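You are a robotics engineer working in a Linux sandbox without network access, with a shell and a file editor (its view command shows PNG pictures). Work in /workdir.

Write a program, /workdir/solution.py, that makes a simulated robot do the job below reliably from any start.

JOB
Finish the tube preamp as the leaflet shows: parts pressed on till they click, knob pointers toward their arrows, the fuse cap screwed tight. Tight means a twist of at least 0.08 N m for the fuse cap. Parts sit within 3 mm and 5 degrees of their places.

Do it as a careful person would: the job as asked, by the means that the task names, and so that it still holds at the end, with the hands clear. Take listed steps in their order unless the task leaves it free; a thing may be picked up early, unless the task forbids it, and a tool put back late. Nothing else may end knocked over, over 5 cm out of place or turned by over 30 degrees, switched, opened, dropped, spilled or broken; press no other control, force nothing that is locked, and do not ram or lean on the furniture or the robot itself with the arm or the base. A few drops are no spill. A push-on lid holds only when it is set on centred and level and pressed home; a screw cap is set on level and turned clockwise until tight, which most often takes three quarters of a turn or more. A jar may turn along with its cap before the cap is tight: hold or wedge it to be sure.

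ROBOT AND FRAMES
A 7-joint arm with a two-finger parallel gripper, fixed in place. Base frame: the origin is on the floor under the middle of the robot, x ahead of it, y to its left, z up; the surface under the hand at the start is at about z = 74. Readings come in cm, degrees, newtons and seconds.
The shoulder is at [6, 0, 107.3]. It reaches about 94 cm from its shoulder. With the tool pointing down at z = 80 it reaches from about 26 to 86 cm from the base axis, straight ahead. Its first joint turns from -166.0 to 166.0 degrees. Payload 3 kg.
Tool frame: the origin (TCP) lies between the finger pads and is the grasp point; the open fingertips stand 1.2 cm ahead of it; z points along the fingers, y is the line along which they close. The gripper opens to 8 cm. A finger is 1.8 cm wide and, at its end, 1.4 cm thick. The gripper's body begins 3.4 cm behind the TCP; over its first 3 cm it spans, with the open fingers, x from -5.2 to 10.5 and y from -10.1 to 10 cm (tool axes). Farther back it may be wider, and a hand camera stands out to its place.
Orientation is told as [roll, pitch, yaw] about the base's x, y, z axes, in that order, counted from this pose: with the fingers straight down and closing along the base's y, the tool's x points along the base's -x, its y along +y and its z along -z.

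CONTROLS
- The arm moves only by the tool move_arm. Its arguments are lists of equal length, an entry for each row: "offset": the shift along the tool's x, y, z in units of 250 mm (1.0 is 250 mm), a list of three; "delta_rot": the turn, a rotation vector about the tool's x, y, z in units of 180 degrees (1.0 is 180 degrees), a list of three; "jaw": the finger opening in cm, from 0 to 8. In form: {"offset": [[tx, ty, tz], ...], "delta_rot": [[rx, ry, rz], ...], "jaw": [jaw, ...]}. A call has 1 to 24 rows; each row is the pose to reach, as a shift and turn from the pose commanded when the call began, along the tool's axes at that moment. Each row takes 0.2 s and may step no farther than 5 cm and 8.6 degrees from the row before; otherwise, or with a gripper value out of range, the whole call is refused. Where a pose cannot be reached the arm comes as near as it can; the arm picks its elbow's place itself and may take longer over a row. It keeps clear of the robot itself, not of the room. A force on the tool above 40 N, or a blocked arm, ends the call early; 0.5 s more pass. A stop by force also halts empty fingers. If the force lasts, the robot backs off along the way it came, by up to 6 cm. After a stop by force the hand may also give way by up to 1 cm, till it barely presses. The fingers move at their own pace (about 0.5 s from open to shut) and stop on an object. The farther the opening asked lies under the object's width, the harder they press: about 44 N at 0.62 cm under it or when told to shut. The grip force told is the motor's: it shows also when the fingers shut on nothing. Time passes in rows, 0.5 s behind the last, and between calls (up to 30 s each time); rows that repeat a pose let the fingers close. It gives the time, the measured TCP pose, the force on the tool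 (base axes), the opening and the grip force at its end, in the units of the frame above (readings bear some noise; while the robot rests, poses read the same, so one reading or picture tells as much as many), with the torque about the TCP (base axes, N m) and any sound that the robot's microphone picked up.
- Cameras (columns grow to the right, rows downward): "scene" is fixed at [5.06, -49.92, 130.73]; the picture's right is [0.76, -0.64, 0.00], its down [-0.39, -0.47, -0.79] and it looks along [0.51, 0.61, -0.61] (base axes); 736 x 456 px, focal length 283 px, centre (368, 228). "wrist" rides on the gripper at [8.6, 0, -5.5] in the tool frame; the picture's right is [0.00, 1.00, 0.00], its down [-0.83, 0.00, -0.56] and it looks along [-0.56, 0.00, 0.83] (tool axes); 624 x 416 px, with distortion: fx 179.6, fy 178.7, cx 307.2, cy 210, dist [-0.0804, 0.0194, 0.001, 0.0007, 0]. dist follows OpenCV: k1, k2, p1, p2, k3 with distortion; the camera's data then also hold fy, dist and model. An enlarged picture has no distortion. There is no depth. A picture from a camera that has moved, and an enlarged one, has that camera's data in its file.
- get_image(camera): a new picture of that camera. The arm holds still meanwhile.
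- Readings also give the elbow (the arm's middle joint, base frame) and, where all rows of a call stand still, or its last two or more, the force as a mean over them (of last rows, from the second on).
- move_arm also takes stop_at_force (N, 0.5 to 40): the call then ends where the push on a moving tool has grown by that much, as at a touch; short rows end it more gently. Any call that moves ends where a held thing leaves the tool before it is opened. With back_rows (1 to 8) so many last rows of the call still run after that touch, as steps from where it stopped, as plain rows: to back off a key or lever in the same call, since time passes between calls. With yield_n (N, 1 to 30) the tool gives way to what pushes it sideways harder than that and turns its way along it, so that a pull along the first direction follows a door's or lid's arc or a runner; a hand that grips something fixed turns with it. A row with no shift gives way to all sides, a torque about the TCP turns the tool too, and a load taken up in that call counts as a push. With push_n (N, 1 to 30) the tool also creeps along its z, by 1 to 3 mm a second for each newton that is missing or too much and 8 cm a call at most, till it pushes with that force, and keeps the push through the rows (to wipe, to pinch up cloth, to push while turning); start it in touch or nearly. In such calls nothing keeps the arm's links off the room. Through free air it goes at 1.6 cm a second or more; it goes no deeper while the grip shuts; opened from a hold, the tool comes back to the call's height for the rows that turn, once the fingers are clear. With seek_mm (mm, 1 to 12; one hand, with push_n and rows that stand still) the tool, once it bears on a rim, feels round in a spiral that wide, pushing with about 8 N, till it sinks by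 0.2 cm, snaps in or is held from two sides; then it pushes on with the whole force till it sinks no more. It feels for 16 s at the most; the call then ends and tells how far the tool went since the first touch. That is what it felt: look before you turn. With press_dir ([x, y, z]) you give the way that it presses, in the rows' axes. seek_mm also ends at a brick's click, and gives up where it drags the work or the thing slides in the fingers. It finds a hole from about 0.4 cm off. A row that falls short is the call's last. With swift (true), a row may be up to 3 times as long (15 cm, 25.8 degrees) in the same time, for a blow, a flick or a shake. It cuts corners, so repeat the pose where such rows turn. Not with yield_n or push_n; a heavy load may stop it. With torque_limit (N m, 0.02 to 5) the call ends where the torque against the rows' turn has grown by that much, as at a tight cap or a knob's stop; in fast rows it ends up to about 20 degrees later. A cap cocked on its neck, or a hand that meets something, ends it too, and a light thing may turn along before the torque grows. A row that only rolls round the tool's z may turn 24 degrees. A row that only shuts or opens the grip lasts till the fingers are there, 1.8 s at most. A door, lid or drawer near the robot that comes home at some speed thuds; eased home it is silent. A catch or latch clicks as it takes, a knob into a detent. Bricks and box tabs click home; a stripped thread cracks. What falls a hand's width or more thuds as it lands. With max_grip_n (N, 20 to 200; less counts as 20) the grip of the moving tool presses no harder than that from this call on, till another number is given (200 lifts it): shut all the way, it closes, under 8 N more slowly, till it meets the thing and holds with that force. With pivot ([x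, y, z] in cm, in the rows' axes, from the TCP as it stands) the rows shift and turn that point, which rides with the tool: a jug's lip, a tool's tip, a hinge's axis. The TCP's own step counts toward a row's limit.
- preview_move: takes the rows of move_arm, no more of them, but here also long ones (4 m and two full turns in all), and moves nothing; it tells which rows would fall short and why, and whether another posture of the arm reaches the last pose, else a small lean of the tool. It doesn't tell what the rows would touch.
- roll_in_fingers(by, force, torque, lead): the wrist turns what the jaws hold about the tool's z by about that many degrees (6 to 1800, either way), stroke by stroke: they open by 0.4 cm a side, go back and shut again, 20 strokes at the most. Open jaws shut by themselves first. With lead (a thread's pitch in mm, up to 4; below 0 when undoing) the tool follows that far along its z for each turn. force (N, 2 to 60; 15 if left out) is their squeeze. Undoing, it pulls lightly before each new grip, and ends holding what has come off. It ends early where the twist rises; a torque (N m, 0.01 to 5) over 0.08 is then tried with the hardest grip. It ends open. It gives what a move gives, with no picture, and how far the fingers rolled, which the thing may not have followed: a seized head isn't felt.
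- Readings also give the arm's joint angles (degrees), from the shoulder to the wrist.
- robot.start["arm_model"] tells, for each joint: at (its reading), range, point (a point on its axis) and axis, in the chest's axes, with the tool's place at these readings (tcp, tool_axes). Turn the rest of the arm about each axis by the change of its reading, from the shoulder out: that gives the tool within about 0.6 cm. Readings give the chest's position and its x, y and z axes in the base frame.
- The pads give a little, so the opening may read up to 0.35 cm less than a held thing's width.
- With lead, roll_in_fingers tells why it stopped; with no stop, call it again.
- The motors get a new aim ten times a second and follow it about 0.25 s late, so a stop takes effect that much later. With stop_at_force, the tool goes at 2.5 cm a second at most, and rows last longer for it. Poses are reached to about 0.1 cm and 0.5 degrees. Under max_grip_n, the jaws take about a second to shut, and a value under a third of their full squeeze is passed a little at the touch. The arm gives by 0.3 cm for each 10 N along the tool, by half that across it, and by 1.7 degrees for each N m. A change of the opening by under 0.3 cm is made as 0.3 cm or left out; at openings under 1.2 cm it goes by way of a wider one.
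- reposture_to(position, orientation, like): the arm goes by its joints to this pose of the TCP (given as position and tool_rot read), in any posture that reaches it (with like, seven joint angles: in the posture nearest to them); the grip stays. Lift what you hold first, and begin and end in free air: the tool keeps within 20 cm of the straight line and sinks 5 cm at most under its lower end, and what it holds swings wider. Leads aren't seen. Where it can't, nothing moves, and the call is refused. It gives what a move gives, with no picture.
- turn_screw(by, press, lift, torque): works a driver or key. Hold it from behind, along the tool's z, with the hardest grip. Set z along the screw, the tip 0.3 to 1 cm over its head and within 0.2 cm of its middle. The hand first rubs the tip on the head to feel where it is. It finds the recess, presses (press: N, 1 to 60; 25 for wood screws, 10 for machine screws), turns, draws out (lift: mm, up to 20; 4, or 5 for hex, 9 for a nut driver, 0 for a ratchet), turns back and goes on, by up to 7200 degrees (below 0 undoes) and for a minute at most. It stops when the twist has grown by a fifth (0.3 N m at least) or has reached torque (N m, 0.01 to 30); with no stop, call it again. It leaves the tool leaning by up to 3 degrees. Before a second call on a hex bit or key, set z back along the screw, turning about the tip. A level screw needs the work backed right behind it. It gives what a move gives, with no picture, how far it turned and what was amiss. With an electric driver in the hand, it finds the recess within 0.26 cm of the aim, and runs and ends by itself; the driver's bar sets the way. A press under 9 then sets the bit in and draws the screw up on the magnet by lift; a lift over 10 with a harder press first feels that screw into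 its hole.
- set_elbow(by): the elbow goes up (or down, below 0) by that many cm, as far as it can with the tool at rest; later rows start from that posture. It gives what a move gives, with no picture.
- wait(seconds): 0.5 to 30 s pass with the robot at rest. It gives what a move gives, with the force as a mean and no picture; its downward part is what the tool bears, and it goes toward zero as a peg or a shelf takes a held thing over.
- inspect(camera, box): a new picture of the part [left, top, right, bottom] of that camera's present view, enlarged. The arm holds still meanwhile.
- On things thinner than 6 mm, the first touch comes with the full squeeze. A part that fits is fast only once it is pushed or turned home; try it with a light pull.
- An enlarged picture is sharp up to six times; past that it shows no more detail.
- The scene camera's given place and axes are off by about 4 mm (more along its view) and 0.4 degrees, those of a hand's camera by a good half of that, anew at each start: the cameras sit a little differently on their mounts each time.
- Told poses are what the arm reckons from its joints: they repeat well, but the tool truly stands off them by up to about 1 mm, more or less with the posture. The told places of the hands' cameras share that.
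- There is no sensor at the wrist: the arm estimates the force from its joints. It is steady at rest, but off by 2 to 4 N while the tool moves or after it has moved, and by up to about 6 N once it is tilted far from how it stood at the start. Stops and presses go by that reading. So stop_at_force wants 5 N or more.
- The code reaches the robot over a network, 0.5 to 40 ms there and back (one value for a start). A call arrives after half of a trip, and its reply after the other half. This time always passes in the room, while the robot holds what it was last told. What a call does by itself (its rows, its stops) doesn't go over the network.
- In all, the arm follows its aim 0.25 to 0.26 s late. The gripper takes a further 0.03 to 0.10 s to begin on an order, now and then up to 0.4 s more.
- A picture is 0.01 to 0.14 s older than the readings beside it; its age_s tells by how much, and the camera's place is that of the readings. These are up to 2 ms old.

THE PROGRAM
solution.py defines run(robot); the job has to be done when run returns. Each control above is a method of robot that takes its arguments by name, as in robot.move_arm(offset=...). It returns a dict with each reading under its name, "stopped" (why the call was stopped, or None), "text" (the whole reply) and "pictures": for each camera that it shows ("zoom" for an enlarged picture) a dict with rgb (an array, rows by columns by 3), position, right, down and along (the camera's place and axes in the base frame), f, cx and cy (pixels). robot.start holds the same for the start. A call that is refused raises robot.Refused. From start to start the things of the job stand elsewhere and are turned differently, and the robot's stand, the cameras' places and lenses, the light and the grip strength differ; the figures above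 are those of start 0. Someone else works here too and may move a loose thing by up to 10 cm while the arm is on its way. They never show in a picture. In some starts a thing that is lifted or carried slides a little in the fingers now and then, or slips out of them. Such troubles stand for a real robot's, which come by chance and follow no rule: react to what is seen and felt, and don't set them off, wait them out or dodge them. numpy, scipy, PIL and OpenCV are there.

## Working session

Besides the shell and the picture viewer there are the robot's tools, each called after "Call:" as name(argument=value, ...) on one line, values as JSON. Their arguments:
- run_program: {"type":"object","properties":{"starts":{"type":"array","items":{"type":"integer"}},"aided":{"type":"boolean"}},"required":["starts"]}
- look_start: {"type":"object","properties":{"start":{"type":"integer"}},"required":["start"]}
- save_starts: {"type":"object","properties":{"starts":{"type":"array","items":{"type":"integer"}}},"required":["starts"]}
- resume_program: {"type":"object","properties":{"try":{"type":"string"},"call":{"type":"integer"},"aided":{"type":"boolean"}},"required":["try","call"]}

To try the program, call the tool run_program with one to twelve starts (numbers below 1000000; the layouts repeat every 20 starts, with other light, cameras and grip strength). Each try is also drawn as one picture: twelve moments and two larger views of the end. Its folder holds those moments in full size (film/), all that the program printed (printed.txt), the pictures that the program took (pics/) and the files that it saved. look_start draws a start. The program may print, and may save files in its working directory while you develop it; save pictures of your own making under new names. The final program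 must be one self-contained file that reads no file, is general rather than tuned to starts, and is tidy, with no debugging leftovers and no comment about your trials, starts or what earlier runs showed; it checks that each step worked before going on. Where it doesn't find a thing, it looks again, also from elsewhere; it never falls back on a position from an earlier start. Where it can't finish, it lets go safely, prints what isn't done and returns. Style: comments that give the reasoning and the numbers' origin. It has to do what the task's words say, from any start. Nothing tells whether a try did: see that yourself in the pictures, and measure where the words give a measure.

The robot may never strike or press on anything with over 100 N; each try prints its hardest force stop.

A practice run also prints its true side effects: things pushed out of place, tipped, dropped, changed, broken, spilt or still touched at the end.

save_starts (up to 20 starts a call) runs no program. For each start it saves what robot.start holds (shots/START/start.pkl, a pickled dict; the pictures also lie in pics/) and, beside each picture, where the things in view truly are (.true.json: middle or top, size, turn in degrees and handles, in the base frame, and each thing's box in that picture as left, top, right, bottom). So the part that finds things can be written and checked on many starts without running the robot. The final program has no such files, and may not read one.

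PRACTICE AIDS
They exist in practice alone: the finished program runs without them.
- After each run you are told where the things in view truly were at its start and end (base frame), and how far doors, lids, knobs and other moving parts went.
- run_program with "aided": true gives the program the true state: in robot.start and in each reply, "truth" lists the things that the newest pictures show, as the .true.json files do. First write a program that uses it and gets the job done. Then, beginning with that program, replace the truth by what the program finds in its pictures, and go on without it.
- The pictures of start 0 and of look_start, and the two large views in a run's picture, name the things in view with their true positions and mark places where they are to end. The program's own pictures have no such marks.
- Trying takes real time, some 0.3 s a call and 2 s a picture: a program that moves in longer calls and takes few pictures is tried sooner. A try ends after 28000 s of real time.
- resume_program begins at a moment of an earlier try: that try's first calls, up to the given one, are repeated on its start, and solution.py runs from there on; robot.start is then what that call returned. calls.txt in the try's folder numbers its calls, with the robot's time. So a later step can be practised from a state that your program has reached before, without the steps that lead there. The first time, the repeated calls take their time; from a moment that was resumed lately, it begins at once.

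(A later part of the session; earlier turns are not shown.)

View /tmp/wrist0.png

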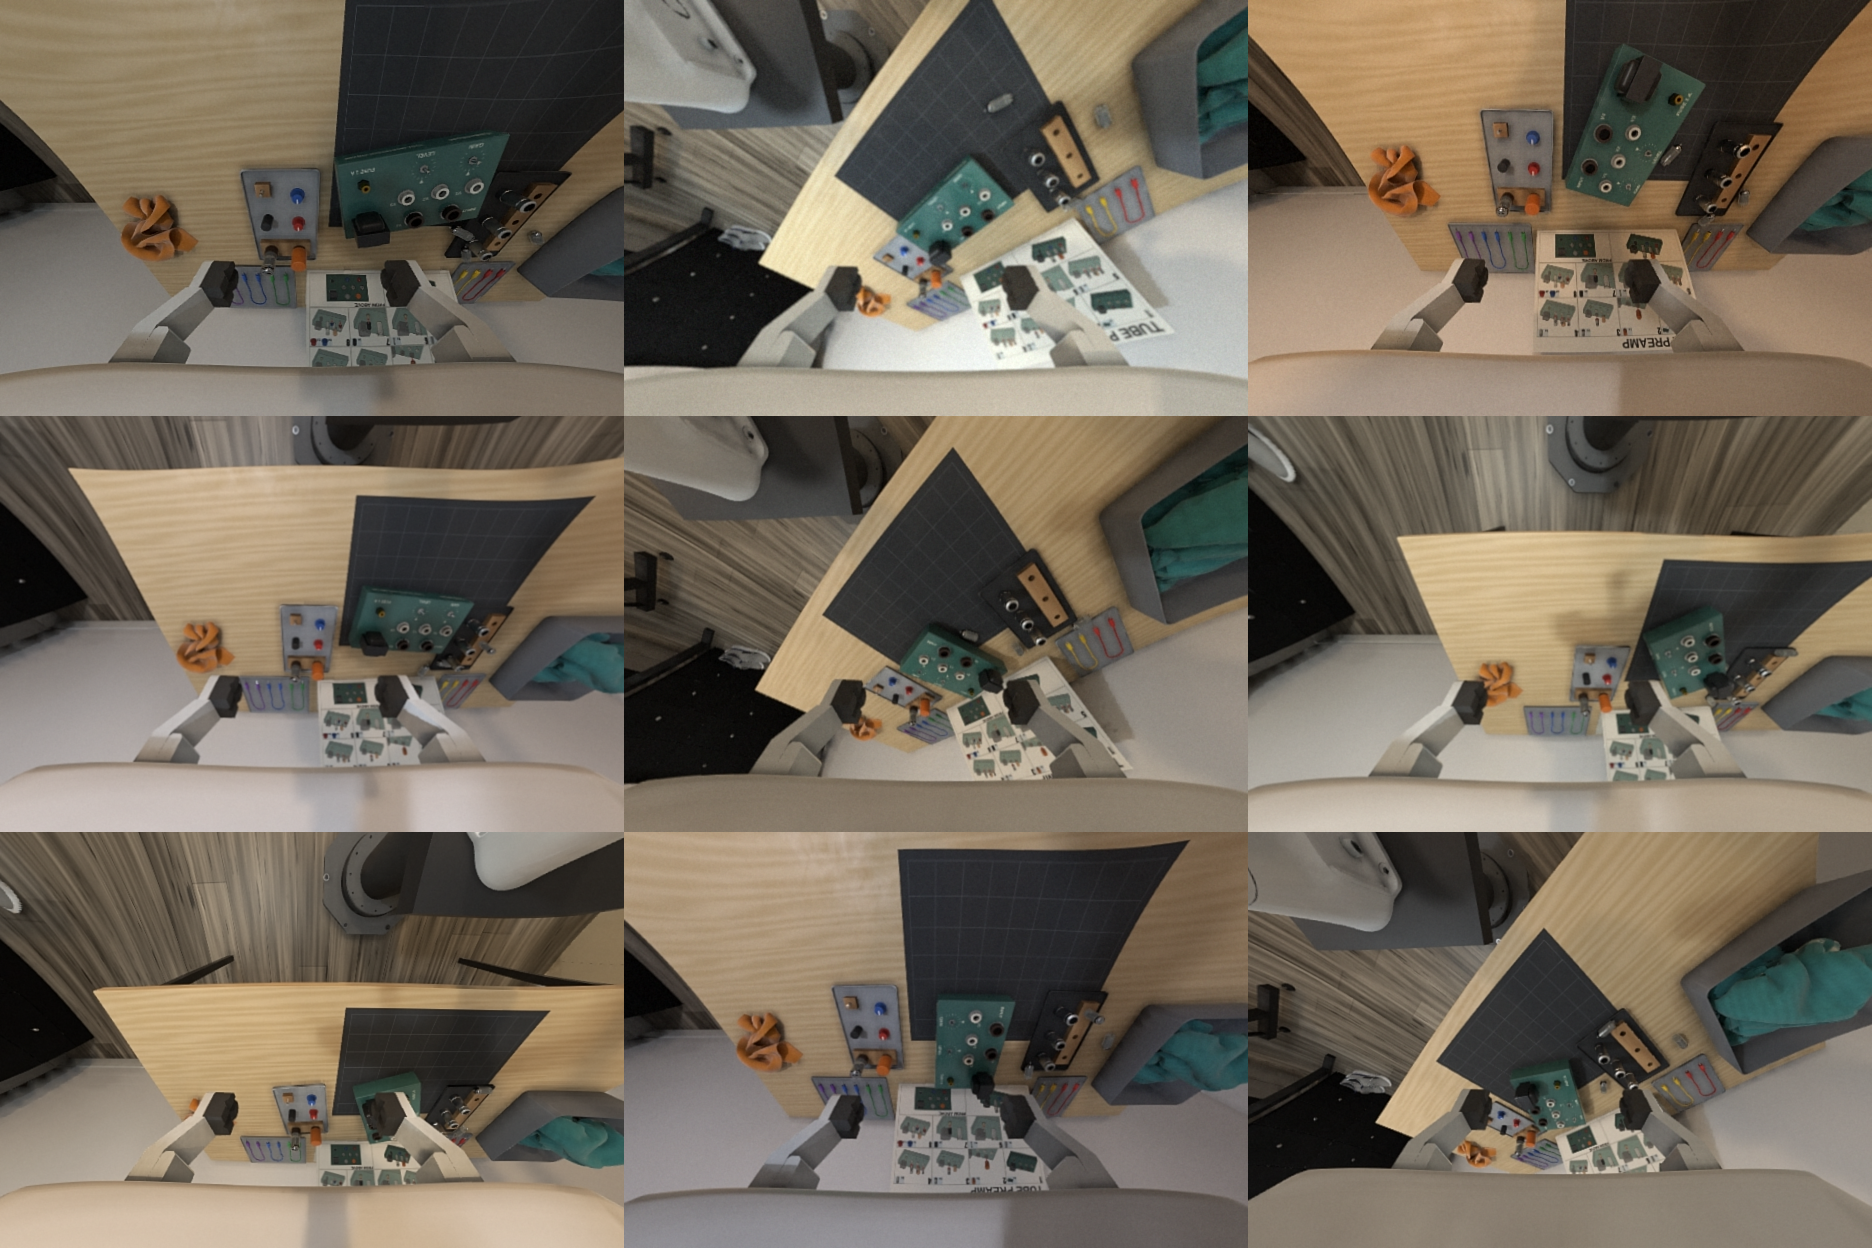

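View /tmp/scene0.png

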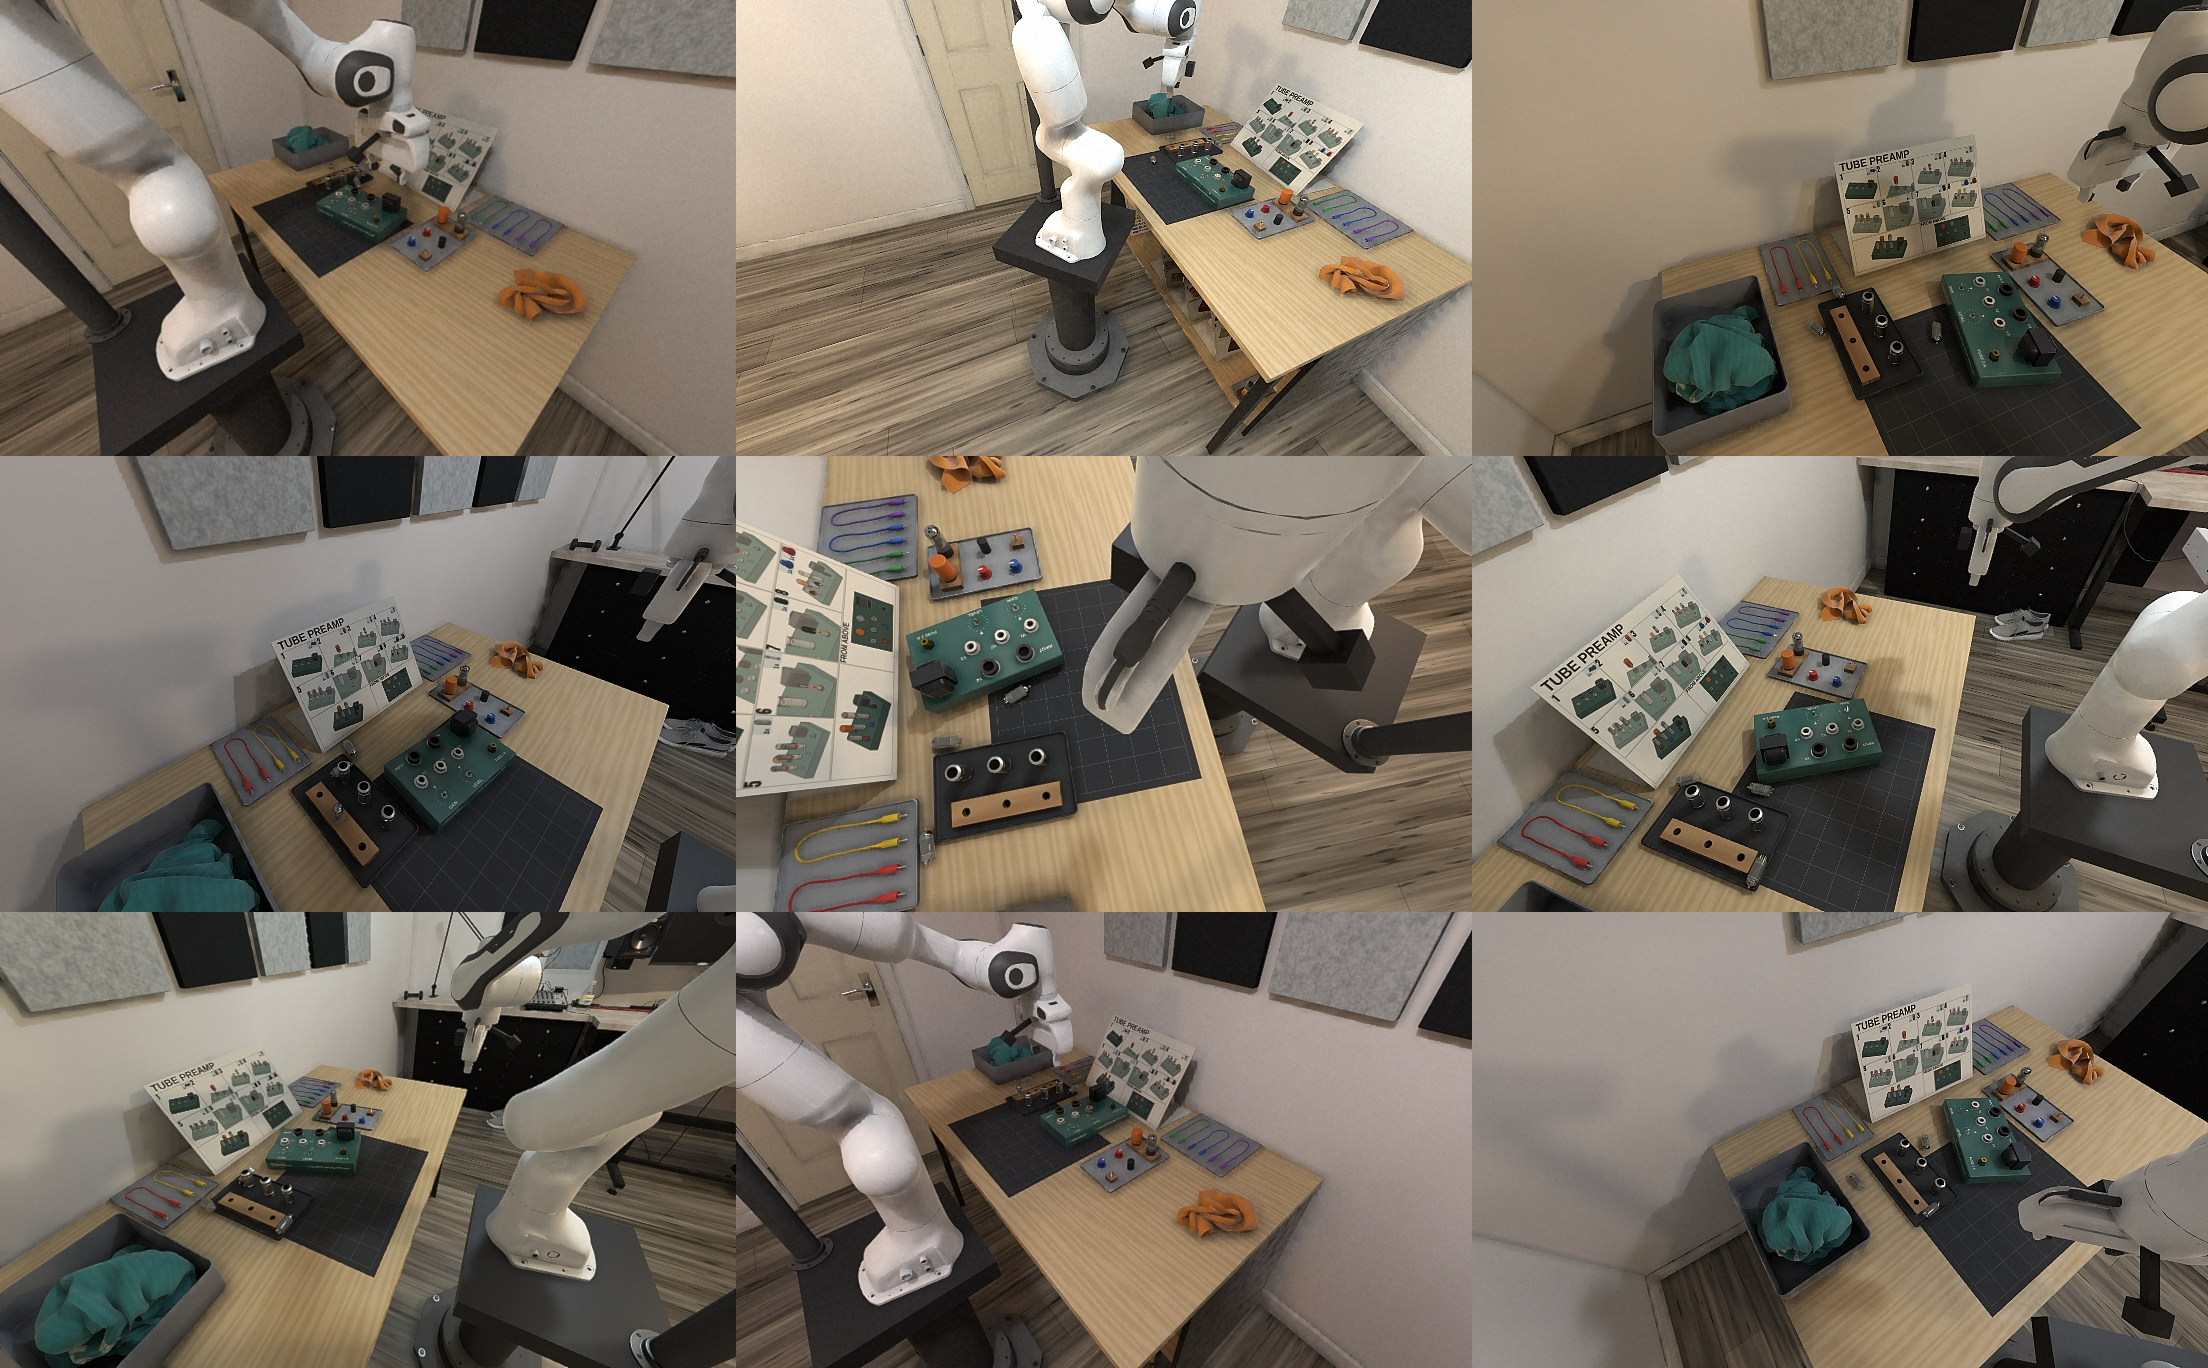

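```bash
cd /workdir && python3 -c "
import json,pickle
for s in range(20):
    st=pickle.load(open(f'shots/{s}/start.pkl','rb'))
    print('--',s,st['position'],st['tool_rot'],st['chest position'],st['pictures']['scene']['position'],st['pictures']['scene']['f'],st['pictures']['wrist']['f'])
    seen=set();sh=[]
    for c in ['scene','wrist']:
        for t in json.load(open(f'shots/{s}/pics/000_{c}.true.json'))['things']:
            k=(t['name'],tuple(t['centre']))
            if k in seen: continue
            seen.add(k)
            if t['name']=='small tube': print('  ',t['centre'],t['yaw'],t['tilt'],t['foot_top_z'])
            if t['name']=='tube shield': sh.append(t['centre'])
    print('   sh',sh)
"

```

```text
-- 0 [47.35, -6.79, 101.15] [0.1, -0.1, -0.4] [-0.04, -0.01, 107.3] [  5.06 -49.92 130.73] 282.6 179.6
   [66.7, 29.7, 75.9] -108.0 117 [73.7, 78.0]
   [69.3, 51.9, 75.1] 136.0 90 [73.6, 76.5]
   [74.4, 35.0, 75.8] -29.0 99 [74.2, 77.5]
   sh [[56.5, 34.8, 77.2], [63.5, 34.8, 77.2], [70.5, 34.8, 77.2]]
-- 1 [19.37, 42.7, 110.11] [0.0, 0.0, 0.0] [-0.02, 0.0, 107.3] [ 39.97 -64.92 146.72] 320.2 179.6
   [12.6, 56.1, 75.1] -153.0 90 [73.6, 76.5]
   [14.3, 78.9, 75.1] -48.0 90 [73.8, 76.3]
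   [36.3, 81.6, 75.0] 44.0 90 [73.8, 76.3]
   sh [[22.4, 64.6, 77.2], [27.4, 69.5, 77.2], [32.3, 74.5, 77.2]]
-- 2 [55.75, 1.4, 109.59] [-0.2, -0.1, 0.0] [-0.02, -0.01, 107.3] [ 22.09  64.97 146.72] 366.1 179.6
   [59.1, 27.8, 75.1] -121.0 90 [73.7, 76.4]
   [77.1, 44.5, 76.0] 2.0 66 [73.9, 78.0]
   [70.2, 52.9, 75.0] 119.0 90 [73.8, 76.3]
   sh [[56.5, 39.8, 77.2], [63.5, 39.8, 77.2], [70.5, 39.8, 77.2]]
-- 3 [38.92, -16.31, 109.74] [0.0, 0.0, 0.0] [0.0, -0.01, 107.29] [ 40.07  49.93 131.07] 271.9 179.6
   [72.5, 29.0, 75.5] 170.0 90 [74.3, 76.8]
   [63.5, 36.5, 77.8] -90.0 0 [75.2, 80.5]
   [76.4, 23.2, 75.1] -101.0 90 [73.7, 76.5]
   sh [[56.5, 29.8, 77.2], [63.5, 29.8, 77.2], [70.3, 29.8, 77.2]]
-- 4 [23.86, 37.08, 108.4] [0.0, 0.0, -0.1] [-0.01, 0.01, 107.31] [ 22.02  49.97 130.68] 287.9 179.6
   [44.7, 47.1, 75.1] -22.0 90 [73.6, 76.5]
   [40.3, 76.7, 75.0] 51.0 90 [73.8, 76.3]
   [49.7, 61.8, 75.1] -50.0 90 [73.9, 76.2]
   sh [[33.0, 54.0, 77.2], [38.0, 58.9, 77.2], [42.9, 63.9, 77.2]]
-- 5 [38.18, -18.81, 105.53] [0.0, 0.0, 0.0] [-0.01, -0.01, 107.29] [ 40.03  64.92 146.72] 373.5 179.6
   [62.8, 47.4, 75.5] 0.0 90 [74.1, 77.0]
   [85.3, 36.2, 76.1] 129.0 90 [74.9, 77.4]
   [70.0, 32.6, 75.0] -82.0 90 [73.6, 76.5]
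   sh [[66.5, 39.8, 77.2], [73.5, 39.8, 77.2], [80.5, 39.8, 77.2]]
-- 6 [26.74, -29.94, 102.91] [0.0, 0.0, 0.0] [0.01, -0.01, 107.3] [ 22.08  49.84 130.67] 272.9 179.6
   [57.8, 21.5, 75.5] 0.0 90 [74.3, 76.8]
   [78.7, 12.7, 75.8] -166.0 99 [74.0, 77.7]
   [79.4, 25.1, 76.1] 71.0 90 [74.9, 77.4]
   sh [[61.5, 14.8, 77.2], [68.5, 14.8, 77.2], [75.5, 14.8, 77.2]]
-- 7 [47.77, 8.6, 109.02] [0.0, 0.0, 0.0] [0.0, 0.0, 107.28] [  5.06 -64.93 146.73] 350.4 179.6
   [56.5, 46.5, 77.8] -90.0 0 [75.2, 80.5]
   [75.7, 37.3, 76.0] 101.0 105 [73.9, 78.1]
   [65.5, 57.9, 75.1] 101.0 90 [73.6, 76.5]
   sh [[56.5, 39.8, 77.2], [63.5, 39.8, 77.2], [70.5, 39.8, 77.2]]
-- 8 [21.7, 35.35, 106.45] [0.0, 0.0, 0.0] [-0.02, 0.01, 107.31] [  5.06  65.02 146.71] 284.5 179.6
   [34.4, 47.6, 75.5] 50.0 90 [74.3, 76.8]
   [38.1, 67.8, 75.1] -40.0 90 [73.9, 76.3]
   [55.2, 50.3, 75.1] -78.0 90 [73.9, 76.2]
   sh [[40.1, 46.9, 77.2], [45.0, 51.8, 77.2], [50.0, 56.8, 77.2]]
-- 9 [47.4, 10.41, 104.18] [0.0, 0.0, 0.0] [-0.0, -0.01, 107.3] [  5.11 -64.99 146.74] 303.8 179.6
   [54.7, 39.5, 75.9] -90.0 90 [74.5, 77.3]
   [58.1, 46.8, 75.1] -80.0 90 [73.7, 76.4]
   [73.9, 39.1, 75.9] -117.0 101 [74.0, 77.8]
   sh [[56.5, 29.8, 77.2], [63.5, 29.8, 77.2], [70.5, 29.8, 77.2]]
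-- 10 [46.28, 6.25, 106.17] [0.0, 0.0, 0.0] [0.01, 0.0, 107.31] [ 22.08  64.99 146.73] 297.2 179.6
   [57.5, 49.0, 76.1] -59.0 93 [74.6, 77.6]
   [79.5, 47.1, 75.5] 170.0 90 [74.3, 76.8]
   [50.7, 42.1, 75.1] -41.0 90 [73.6, 76.5]
   sh [[61.5, 39.8, 77.2], [68.5, 39.8, 77.2], [75.5, 39.8, 77.2]]
-- 11 [41.22, 23.96, 104.29] [0.0, 0.0, 0.0] [0.0, -0.01, 107.29] [ 39.98  64.9  146.73] 319.9 179.6
   [77.4, 21.5, 76.0] 87.0 104 [74.3, 77.7]
   [85.4, 33.7, 76.0] -110.0 103 [74.1, 77.9]
   [72.8, 18.9, 75.6] -31.0 108 [73.5, 77.8]
   sh [[66.5, 24.8, 77.2], [73.5, 24.8, 77.2], [80.5, 24.8, 77.2]]
-- 12 [16.07, 53.57, 100.5] [0.0, 0.0, 0.0] [-0.01, -0.02, 107.31] [ 40.04 -64.88 146.78] 360.3 179.6
   [19.3, 62.9, 75.8] 65.0 99 [74.1, 77.6]
   [19.3, 81.0, 75.1] 124.0 90 [73.9, 76.2]
   [32.3, 80.4, 75.5] -138.0 90 [74.1, 77.0]
   sh [[22.4, 64.6, 77.2], [27.4, 69.5, 77.2], [32.3, 74.5, 77.2]]
-- 13 [45.09, 8.09, 102.77] [0.0, -0.1, 0.1] [0.0, 0.01, 107.3] [ 22.06 -64.94 146.72] 297.4 179.6
   [75.0, 41.8, 75.1] 130.0 90 [74.0, 76.1]
   [63.9, 19.7, 75.8] -114.0 117 [73.6, 78.1]
   [76.9, 23.1, 75.5] 122.0 90 [74.1, 77.0]
   sh [[61.5, 24.8, 77.2], [68.5, 24.8, 77.2], [75.4, 25.0, 77.2]]
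-- 14 [36.35, 32.17, 106.67] [0.1, 0.0, 0.0] [0.0, 0.0, 107.3] [  5.   -49.89 146.75] 262.6 179.6
   [49.6, 33.1, 75.0] 178.0 90 [73.6, 76.5]
   [67.2, 39.5, 75.9] -90.0 90 [74.5, 77.3]
   [71.2, 42.4, 75.5] 143.0 74 [73.6, 77.5]
   sh [[56.5, 29.8, 77.2], [63.5, 29.8, 77.2], [70.5, 29.8, 77.2]]
-- 15 [35.8, 37.57, 102.13] [0.0, 0.0, 0.0] [-0.0, 0.01, 107.31] [ 40.07  49.96 146.71] 302.9 179.6
   [79.5, 24.0, 75.0] 67.0 90 [73.8, 76.3]
   [78.9, 27.2, 75.0] -72.0 90 [74.0, 76.1]
   [67.2, 23.2, 75.0] -104.0 90 [73.8, 76.3]
   sh [[71.5, 34.8, 77.2], [78.5, 34.8, 77.2], [85.5, 34.8, 77.2]]
-- 16 [48.36, -3.86, 104.97] [0.0, 0.0, 0.0] [-0.01, -0.01, 107.3] [ 22.09  64.97 146.72] 295.8 179.6
   [53.0, 32.5, 75.5] 0.0 90 [74.1, 77.0]
   [74.0, 33.9, 75.9] -148.0 101 [74.0, 77.8]
   [74.4, 25.5, 75.8] 116.0 81 [74.3, 77.4]
   sh [[56.5, 24.8, 77.2], [63.5, 24.8, 77.2], [70.5, 24.8, 77.2]]
-- 17 [43.05, 6.7, 110.15] [0.0, 0.0, 0.0] [0.02, -0.01, 107.31] [ 22.05  49.91 130.72] 311.7 179.6
   [64.4, 26.4, 75.0] 91.0 90 [73.6, 76.5]
   [48.5, 44.0, 75.1] 161.0 90 [73.7, 76.4]
   [57.6, 32.5, 75.5] 94.0 90 [74.3, 76.8]
   sh [[56.5, 34.8, 77.2], [63.5, 34.8, 77.2], [70.5, 34.8, 77.2]]
-- 18 [1.93, 55.61, 110.75] [0.0, 0.0, 0.0] [-0.0, 0.0, 107.3] [ 39.96  64.98 146.7 ] 244.5 179.6
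   [18.2, 67.1, 75.9] -45.0 90 [74.4, 77.4]
   [34.8, 77.5, 75.5] -155.0 90 [74.2, 76.9]
   [31.2, 70.8, 75.5] 120.0 90 [74.3, 76.8]
   sh [[26.0, 61.0, 77.2], [30.9, 66.0, 77.2], [35.9, 70.9, 77.2]]
-- 19 [53.45, 7.1, 105.53] [0.1, 0.1, -0.2] [-0.02, -0.01, 107.29] [ 40.02  64.93 130.71] 247.0 179.6
   [43.7, 62.0, 75.5] 115.0 90 [74.1, 77.0]
   [50.5, 66.0, 75.8] 76.0 63 [73.5, 78.1]
   [32.7, 42.9, 75.0] 87.0 90 [73.8, 76.3]
   sh [[33.0, 54.0, 77.2], [38.0, 58.9, 77.2], [42.8, 64.1, 77.2]]
```

Call:
look_start(start=4)

```text
time_s: 0.0
position: [23.86, 37.08, 108.4]
tool_rot: [0.0, 0.0, -0.1]
force: [0.0, 0.0, 0.0]
ft_torque: [0.0, 0.0, 0.0]
gripper_width: 8.01
grip_force: 0.1
joint angles: [63.4, -24.3, 0.7, 141.8, 0.4, 62.5, 64.0]
elbow: [3.4, -4.9, 139.5]
chest position: [-0.01, 0.01, 107.31]
chest axes: [[1.0, 0.0002, 0.0], [-0.0002, 1.0, 0.0], [0.0, 0.0, 1.0]]
pictures: runs/002_start4/pics/000_scene.png, runs/002_start4/pics/000_wrist.png
```

```bash
mkdir -p /workdir/dev && cd /workdir && cat > dev/base.py <<'EOF'
import numpy as np, pickle
from scipy.spatial.transform import Rotation as Rot
R0 = np.diag([-1.0, 1.0, -1.0])
def rot_of(rpy): return Rot.from_euler('xyz', rpy, degrees=True).as_matrix() @ R0
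def rpy_of(R): return Rot.from_matrix(R @ R0).as_euler('xyz', degrees=True)
class Arm:
    def __init__(s, robot):
        s.r = robot; s.take(robot.start); s.jaw = 8.0; s.n=0
    def take(s, rep):
        s.rep = rep; s.p = np.array(rep['position'], float); s.R = rot_of(rep['tool_rot'])
    def go(s, p, R=None, jaw=None, step=4.0, **kw):
        R = s.R if R is None else R
        if jaw is not None: s.jaw = jaw
        for _ in range(3):
            d = s.R.T @ (np.array(p) - s.p); w = Rot.from_matrix(s.R.T @ R).as_rotvec(degrees=True)
            n = int(max(1, np.ceil(np.linalg.norm(d) / step), np.ceil(np.linalg.norm(w) / 8)))
            m = min(n, 24)
            rep = s.r.move_arm(offset=[list(d * (i + 1) / n / 25) for i in range(m)], delta_rot=[list(w * (i + 1) / n / 180) for i in range(m)], jaw=[s.jaw] * m, **kw)
            s.take(rep)
            if m == n or rep['stopped']: break
        return rep
    def save(s, name, obj):
        pickle.dump(obj, open(name + '.pkl', 'wb'))
EOF
cat dev/base.py > solution.py; cat >> solution.py <<'EOF'
def run(robot):
    a = Arm(robot)
    r = robot.inspect(camera='scene', box=[355, 130, 520, 280]); print(r['text']); print(r.keys())
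    r = a.go([55, 10, 105], rot_of([0, -20, 0])); print(r['text']); print(r.keys(), r['pictures'].keys())
    r = a.go([72, 16, 108], rot_of([0, -10, 180-180])); print(r['text'])
    r = robot.get_image(camera='wrist'); print(r['text'])
    r = a.go([68, 16, 112], rot_of([0, -45, 0])); print(r['text'])
    r = robot.get_image(camera='wrist'); print(r['text'])
    r = robot.inspect(camera='wrist', box=[200, 50, 420, 250]); print(r['text'])
    print({k:(v if k!='rgb' else v.shape) for k,v in r['pictures']['zoom'].items()})
EOF
```

```text
(no output)
```

Call:
run_program(starts=[2], aided=true)

```text
start 2: the program ran to its end; ended at 4 s after 7 calls; force stops 0; side effects: none; picture: runs/003_start2/film.png
truly, at the start (base frame, cm): preamp chassis middle [55.7, 15.6, 78.9], turned 162.0 degrees; small tube middle [59.1, 27.8, 75.1], turned -121.0 degrees; small tube middle [77.1, 44.5, 76.0], turned 2.0 degrees; small tube middle [70.2, 52.9, 75.0], turned 119.0 degrees; tube shield middle [56.5, 39.8, 77.2], turned -90.0 degrees; tube shield middle [63.5, 39.8, 77.2], turned -90.0 degrees; tube shield middle [70.5, 39.8, 77.2], turned -90.0 degrees; large tube middle [70.1, -10.5, 78.9], turned -92.0 degrees; plug-in transformer middle [70.3, -3.9, 77.9], turned -92.0 degrees; gain knob middle [62.8, -3.6, 75.5], turned -92.0 degrees; level knob middle [55.8, -3.4, 75.5], turned -92.0 degrees; fuse cap middle [61.6, -10.2, 76.1], turned -92.0 degrees; fittings tray middle [62.7, -6.8, 74.9], turned -92.0 degrees
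truly, at the end (base frame, cm): preamp chassis middle [55.7, 15.6, 78.9], turned 162.0 degrees; small tube middle [59.1, 27.8, 75.1], turned -121.0 degrees; small tube middle [77.1, 44.5, 76.0], turned 2.0 degrees; small tube middle [70.2, 52.9, 75.0], turned 119.0 degrees; tube shield middle [56.5, 39.8, 77.2], turned -90.0 degrees; tube shield middle [63.5, 39.8, 77.2], turned -90.0 degrees; tube shield middle [70.5, 39.8, 77.2], turned -90.0 degrees; large tube middle [70.1, -10.5, 78.9], turned -92.0 degrees; plug-in transformer middle [70.3, -3.9, 77.9], turned -92.0 degrees; gain knob middle [62.8, -3.6, 75.5], turned -92.0 degrees; level knob middle [55.8, -3.4, 75.5], turned -92.0 degrees; fuse cap middle [61.6, -10.2, 76.1], turned -92.0 degrees; preamp leaflet middle [91.6, 17.1, 87.3], turned -90.0 degrees; fittings tray middle [62.7, -6.8, 74.9], turned -92.0 degrees
3.04 times; it has an f, cx and cy of its own
dict_keys(['stopped', 'text', '3.04 times; it has an f, cx and cy of its own', 'truth', 'pictures'])
time_s: 1.2
position: [55.05, 9.97, 105.06]
tool_rot: [0.0, -19.9, 0.1]
force: [-1.1, 0.1, 0.8]
ft_torque: [0.06, -0.2, 0.08]
gripper_width: 7.99
grip_force: 0.1
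joint angles: [4.1, -14.6, 8.0, 144.4, -4.1, 30.7, 15.3]
elbow: [5.91, 1.11, 139.91]
joints allow a turn about the tool's z of: [150.0, -260.0]
chest position: [-0.02, -0.01, 107.3]
chest axes: [[1.0, 0.0, 0.0], [0.0, 1.0, 0.0], [0.0, 0.0, 1.0]]
dict_keys(['stopped', 'text', 'time_s', 'position', 'tool_rot', 'force', 'ft_torque', 'gripper_width', 'grip_force', 'joint angles', 'elbow', "joints allow a turn about the tool's z of", 'chest position', 'chest axes', 'truth', 'pictures']) dict_keys([])
time_s: 2.7
position: [71.91, 16.11, 107.95]
tool_rot: [-0.1, -10.0, -0.2]
force: [-1.5, -0.5, 1.3]
ft_torque: [0.12, -0.2, 0.04]
gripper_width: 7.99
grip_force: 0.1
joint angles: [5.9, 17.5, 9.5, 96.8, -6.6, 56.4, 18.2]
elbow: [23.0, 3.12, 135.0]
joints allow a turn about the tool's z of: [100.0, -250.0]
chest position: [-0.02, -0.01, 107.3]
chest axes: [[1.0, 0.0, 0.0], [0.0, 1.0, 0.0], [0.0, 0.0, 1.0]]
taken
time_s: 4.3
position: [68.0, 15.9, 112.05]
tool_rot: [0.2, -45.1, -0.1]
force: [-1.0, -0.5, 1.9]
ft_torque: [0.01, -0.02, -0.02]
gripper_width: 7.99
grip_force: 0.0
joint angles: [7.8, 0.5, 4.1, 125.9, -42.5, 12.3, 50.3]
elbow: [14.4, 1.69, 138.81]
joints allow a turn about the tool's z of: [60.0, -250.0]
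chest position: [-0.02, -0.01, 107.3]
chest axes: [[1.0, 0.0, 0.0], [0.0, 1.0, 0.0], [0.0, 0.0, 1.0]]
taken
1.92 times; it has an f, cx and cy of its own
{'position': array([ 58.11,  15.88, 109.77]), 'right': array([0.0014, 1.    , 0.0011]), 'down': array([ 0.186 , -0.0014,  0.9826]), 'along': array([ 0.9826, -0.001 , -0.186 ]), 'f': 344.5, 'cx': 306.6, 'cy': 334.2, 'age_s': 0.045, 'rgb': (414, 624, 3)}
```

```bash
cd /workdir && ls -R runs/003_start2; cat runs/003_start2/calls.txt
```

```text
runs/003_start2:
calls.txt
film
film.png
pics
printed.txt
solution.py

runs/003_start2/film:
00_0s.png
01_0s.png
02_0s.png
03_0s.png
04_0s.png
05_0s.png
06_4s.png
07_4s.png
08_4s.png
09_4s.png
10_4s.png
11_4s.png

runs/003_start2/pics:
000_scene.json
000_scene.png
000_wrist.json
000_wrist.png
001_zoom.json
001_zoom.png
004_wrist.json
004_wrist.png
006_wrist.json
006_wrist.png
007_zoom.json
007_zoom.png
1 0.0 s inspect
2 1.2 s move_arm
3 2.7 s move_arm
4 2.7 s get_image
5 4.3 s move_arm
6 4.3 s get_image
7 4.3 s inspect
```

View /workdir/runs/003_start2/pics/001_zoom.png

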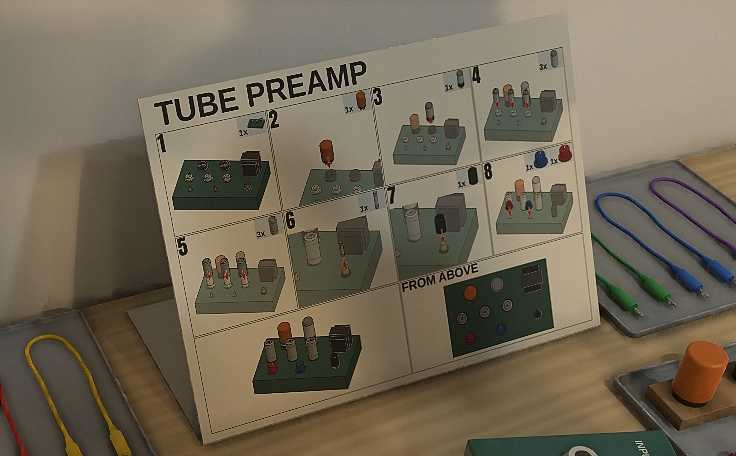

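View /workdir/runs/003_start2/pics/004_wrist.png

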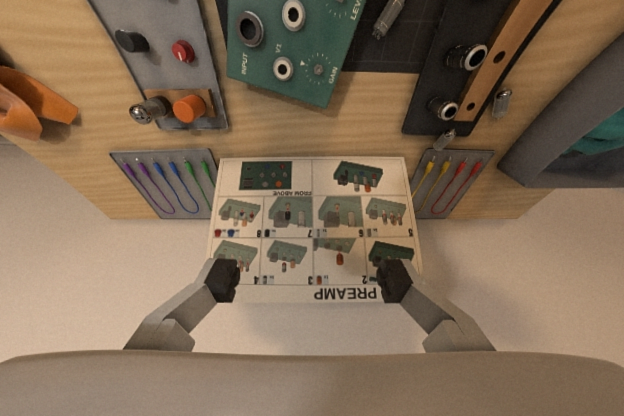

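View /workdir/runs/003_start2/film.png

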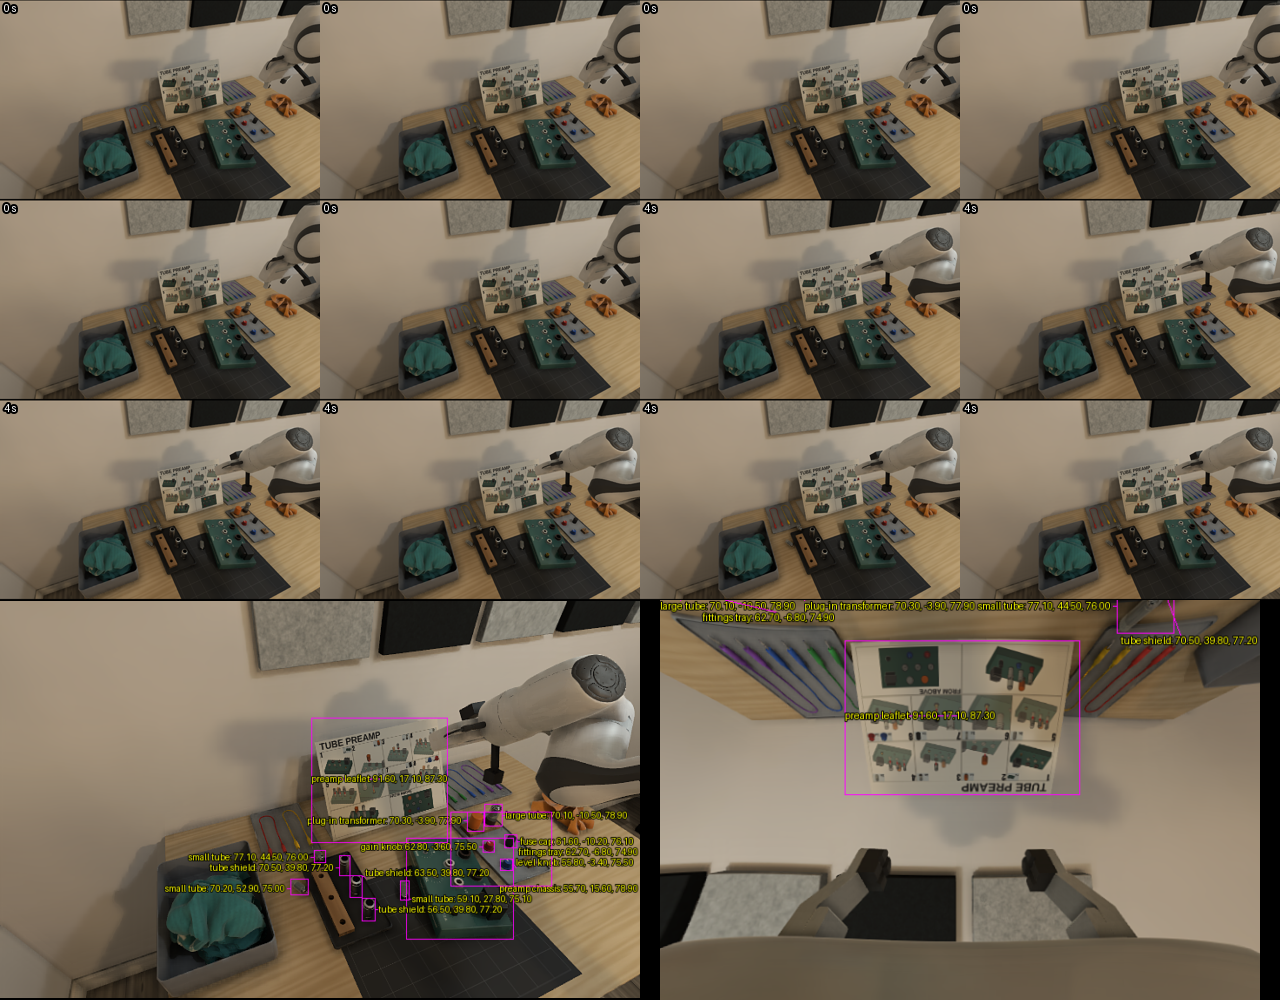

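```bash
cd /workdir && cat >> dev/base.py <<'EOF'
CAM = np.array([8.6, 0, -5.5])
def cam_pose(a):
    return a.p + a.R @ CAM, a.R @ np.array([0,1.,0]), a.R @ np.array([-0.826,0,-0.564]), a.R @ np.array([-0.564,0,0.826])
def zoom_at(a, P, half):
    c, r, d, f = cam_pose(a); v = np.array(P) - c
    x, y = v @ r / (v @ f), v @ d / (v @ f)
    r2 = x*x+y*y; k = 1 - 0.0804*r2 + 0.0194*r2*r2
    u, w = 307.2 + 179.6*x*k, 210 + 178.7*y*k
    h = max(179.6 * half / (v @ f), 34.7)
    return a.r.inspect(camera='wrist', box=[int(u - 1.5*h), int(w - h), int(u + 1.5*h), int(w + h)])
def view(a, P, dist, yaw=0, pitch=0):
    R = rot_of([0, pitch, yaw]); f = R @ np.array([-0.564,0,0.826])
    return a.go(np.array(P) - f * dist - R @ CAM, R)
EOF
cat dev/base.py > solution.py; cat >> solution.py <<'EOF'
def run(robot):
    a = Arm(robot)
    a.go([72, 17, 104], rot_of([0, -15, 0]))
    for P in [[93.5,27,91],[93.5,7,91],[91.6,27,86],[91.6,7,86],[88,27,79],[88,7,79]]:
        r = zoom_at(a, P, 7)
    print(r['truth'])
    a.go([56, 16, 104], rot_of([0, 0, 0]))
    view(a, [55.7,15.6,78], 24, 0, 20)
    robot.get_image(camera='wrist')
    zoom_at(a, [55.7,15.6,78], 12)
    for P in [[63,16,78],[55,13,78],[48,21,78]]: zoom_at(a, P, 4)
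    a.go([56, -5, 100], rot_of([0, 0, 0]))
    a.go([56, -7, 86], rot_of([0, 0, 0]))
    robot.get_image(camera='wrist')
    for P in [[70.2,-7,79],[62,-7,76],[55,-7,76]]: r=zoom_at(a, P, 4.5)
    print(r['truth'])
    a.go([56, -5, 100], rot_of([0, 0, 0]))
    a.go([58, 36, 100], rot_of([0, 0, 0]))
    a.go([58, 36, 88], rot_of([0, 0, 0]))
    robot.get_image(camera='wrist')
    for P in [[59.1,27.8,75],[56.5,39.8,77.2],[63.5,43,76]]: r=zoom_at(a, P, 4)
    print(r['truth'])
EOF
```

```text
(no output)
```

Call:
run_program(starts=[2], aided=true)

```text
start 2: the program ran to its end; ended at 15 s after 27 calls; force stops 0; side effects: none; picture: runs/004_start2/film.png
truly, at the start (base frame, cm): preamp chassis middle [55.7, 15.6, 78.9], turned 162.0 degrees; small tube middle [59.1, 27.8, 75.1], turned -121.0 degrees; small tube middle [77.1, 44.5, 76.0], turned 2.0 degrees; small tube middle [70.2, 52.9, 75.0], turned 119.0 degrees; tube shield middle [56.5, 39.8, 77.2], turned -90.0 degrees; tube shield middle [63.5, 39.8, 77.2], turned -90.0 degrees; tube shield middle [70.5, 39.8, 77.2], turned -90.0 degrees; large tube middle [70.1, -10.5, 78.9], turned -92.0 degrees; plug-in transformer middle [70.3, -3.9, 77.9], turned -92.0 degrees; gain knob middle [62.8, -3.6, 75.5], turned -92.0 degrees; level knob middle [55.8, -3.4, 75.5], turned -92.0 degrees; fuse cap middle [61.6, -10.2, 76.1], turned -92.0 degrees; fittings tray middle [62.7, -6.8, 74.9], turned -92.0 degrees
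truly, at the end (base frame, cm): preamp chassis middle [55.7, 15.6, 78.9], turned 162.0 degrees; small tube middle [59.1, 27.8, 75.1], turned -121.0 degrees; small tube middle [77.1, 44.5, 76.0], turned 2.0 degrees; small tube middle [70.2, 52.9, 75.0], turned 119.0 degrees; tube shield middle [56.5, 39.8, 77.2], turned -90.0 degrees; tube shield middle [63.5, 39.8, 77.2], turned -90.0 degrees; tube shield middle [70.5, 39.8, 77.2], turned -90.0 degrees; large tube middle [70.1, -10.5, 78.9], turned -92.0 degrees; plug-in transformer middle [70.3, -3.9, 77.9], turned -92.0 degrees; gain knob middle [62.8, -3.6, 75.5], turned -92.0 degrees; level knob middle [55.8, -3.4, 75.5], turned -92.0 degrees; fuse cap middle [61.6, -10.2, 76.1], turned -92.0 degrees; tube tray middle [64.0, 43.0, 74.9], turned -90.0 degrees; yellow plug middle [83.7, 45.0, 75.1], turned -90.0 degrees; yellow plug middle [83.7, 49.0, 75.1], turned -90.0 degrees; red plug middle [83.7, 53.0, 75.1], turned -90.0 degrees
7, -6.8, 74.9], 'size': [15.0, 25.0, 1.9], 'yaw': -92.0, 'tilt': 0, 'foot_top_z': [74.0, 75.9]}, {'name': 'green plug', 'centre': [83.6, -8.0, 75.1], 'size': [1.1, 1.1, 5.1], 'yaw': -90.0, 'tilt': 90, 'foot_top_z': [74.5, 75.6]}, {'name': 'green plug', 'centre': [83.6, -12.0, 75.1], 'size': [1.1, 1.1, 5.1], 'yaw': -90.0, 'tilt': 90, 'foot_top_z': [74.5, 75.6]}]
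[{'name': 'preamp chassis', 'centre': [55.7, 15.6, 78.9], 'size': [27.0, 16.5, 9.8], 'yaw': 162.0, 'tilt': 0, 'foot_top_z': [74.0, 83.8]}, {'name': 'small tube', 'centre': [59.1, 27.8, 75.1], 'size': [2.1, 2.1, 5.3], 'yaw': -121.0, 'tilt': 90, 'foot_top_z': [73.7, 76.4]}, {'name': 'small tube', 'centre': [77.1, 44.5, 76.0], 'size': [2.1, 2.1, 5.3], 'yaw': 2.0, 'tilt': 66, 'foot_top_z': [73.9, 78.0]}, {'name': 'small tube', 'centre': [70.2, 52.9, 75.0], 'size': [2.1, 2.1, 5.3], 'yaw': 119.0, 'tilt': 90, 'foot_top_z': [73.8, 76.3]}, {'name': 'tube shield', 'centre': [56.5, 39.8, 77.2], 'size': [2.7, 2.7, 5.5], 'yaw': -90.0, 'tilt': 0, 'foot_top_z': [74.5, 80.0]}, {'name': 'tube shield', 'centre': [63.5, 39.8, 77.2], 'size': [2.7, 2.7, 5.5], 'yaw': -90.0, 'tilt': 0, 'foot_top_z': [74.5, 80.0]}, {'name': 'tube shield', 'centre': [70.5, 39.8, 77.2], 'size': [2.7, 2.7, 5.5], 'yaw': -90.0, 'tilt': 0, 'foot_top_z': [74.5, 80.0]}, {'name': 'large tube', 'centre': [70.1, -10.5, 78.9], 'size': [3.2, 3.2, 8.3], 'yaw': -92.0, 'tilt': 0, 'foot_top_z': [74.8, 83.1]}, {'name': 'plug-in transformer', 'centre': [70.3, -3.9, 77.9], 'size': [3.4, 3.4, 6.3], 'yaw': -92.0, 'tilt': 0, 'foot_top_z': [74.8, 81.1]}, {'name': 'gain knob', 'centre': [62.8, -3.6, 75.5], 'size': [2.9, 2.9, 2.0], 'yaw': -92.0, 'tilt': 0, 'foot_top_z': [74.5, 76.5]}, {'name': 'level knob', 'centre': [55.8, -3.4, 75.5], 'size': [2.9, 2.9, 2.0], 'yaw': -92.0, 'tilt': 0, 'foot_top_z': [74.5, 76.5]}, {'name': 'fuse cap', 'centre': [61.6, -10.2, 76.1], 'size': [2.3, 2.3, 3.2], 'yaw': -92.0, 'tilt': 0, 'foot_top_z': [74.5, 77.7]}, {'name': 'tube tray', 'centre': [64.0, 43.0, 74.9], 'size': [15.0, 25.0, 1.9], 'yaw': -90.0, 'tilt': 0, 'foot_top_z': [74.0, 75.9]}, {'name': 'yellow plug', 'centre': [83.7, 45.0, 75.1], 'size': [1.1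, 1.1, 5.1], 'yaw': -90.0, 'tilt': 90, 'foot_top_z': [74.5, 75.6]}, {'name': 'yellow plug', 'centre': [83.7, 49.0, 75.1], 'size': [1.1, 1.1, 5.1], 'yaw': -90.0, 'tilt': 90, 'foot_top_z': [74.5, 75.6]}, {'name': 'red plug', 'centre': [83.7, 53.0, 75.1], 'size': [1.1, 1.1, 5.1], 'yaw': -90.0, 'tilt': 90, 'foot_top_z': [74.5, 75.6]}]
```

```bash
cd /workdir && cat > dev/mont.py <<'EOF'
import sys
from PIL import Image
# usage: mont.py out cols rot scale files...
out, cols, rot, sc = sys.argv[1], int(sys.argv[2]), int(sys.argv[3]), float(sys.argv[4])
ims=[Image.open(f).convert('RGB').rotate(rot, expand=True) for f in sys.argv[5:]]
ims=[i.resize((int(i.width*sc),int(i.height*sc)),Image.LANCZOS) for i in ims]
w=max(i.width for i in ims); h=max(i.height for i in ims)
M=Image.new('RGB',(cols*w,((len(ims)+cols-1)//cols)*h))
for i,im in enumerate(ims): M.paste(im,((i%cols)*w,(i//cols)*h))
M.save(out)
EOF
ls runs/004_start2/pics/*.png; P=runs/004_start2/pics; python3 dev/mont.py /tmp/a.png 2 180 1 $P/00[2-7]_zoom.png;  python3 dev/mont.py /tmp/b.png 2 180 1 $P/01[1-4]_zoom.png; python3 dev/mont.py /tmp/c.png 2 180 1 $P/01[89]_zoom.png $P/02*_zoom.png
```

```text
runs/004_start2/pics/000_scene.png
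runs/004_start2/pics/000_wrist.png
runs/004_start2/pics/002_zoom.png
runs/004_start2/pics/003_zoom.png
runs/004_start2/pics/004_zoom.png
runs/004_start2/pics/005_zoom.png
runs/004_start2/pics/006_zoom.png
runs/004_start2/pics/007_zoom.png
runs/004_start2/pics/010_wrist.png
runs/004_start2/pics/011_zoom.png
runs/004_start2/pics/012_zoom.png
runs/004_start2/pics/013_zoom.png
runs/004_start2/pics/014_zoom.png
runs/004_start2/pics/018_wrist.png
runs/004_start2/pics/019_zoom.png
runs/004_start2/pics/020_zoom.png
runs/004_start2/pics/021_zoom.png
runs/004_start2/pics/026_wrist.png
runs/004_start2/pics/027_zoom.png
runs/004_start2/pics/028_zoom.png
runs/004_start2/pics/029_zoom.png
```

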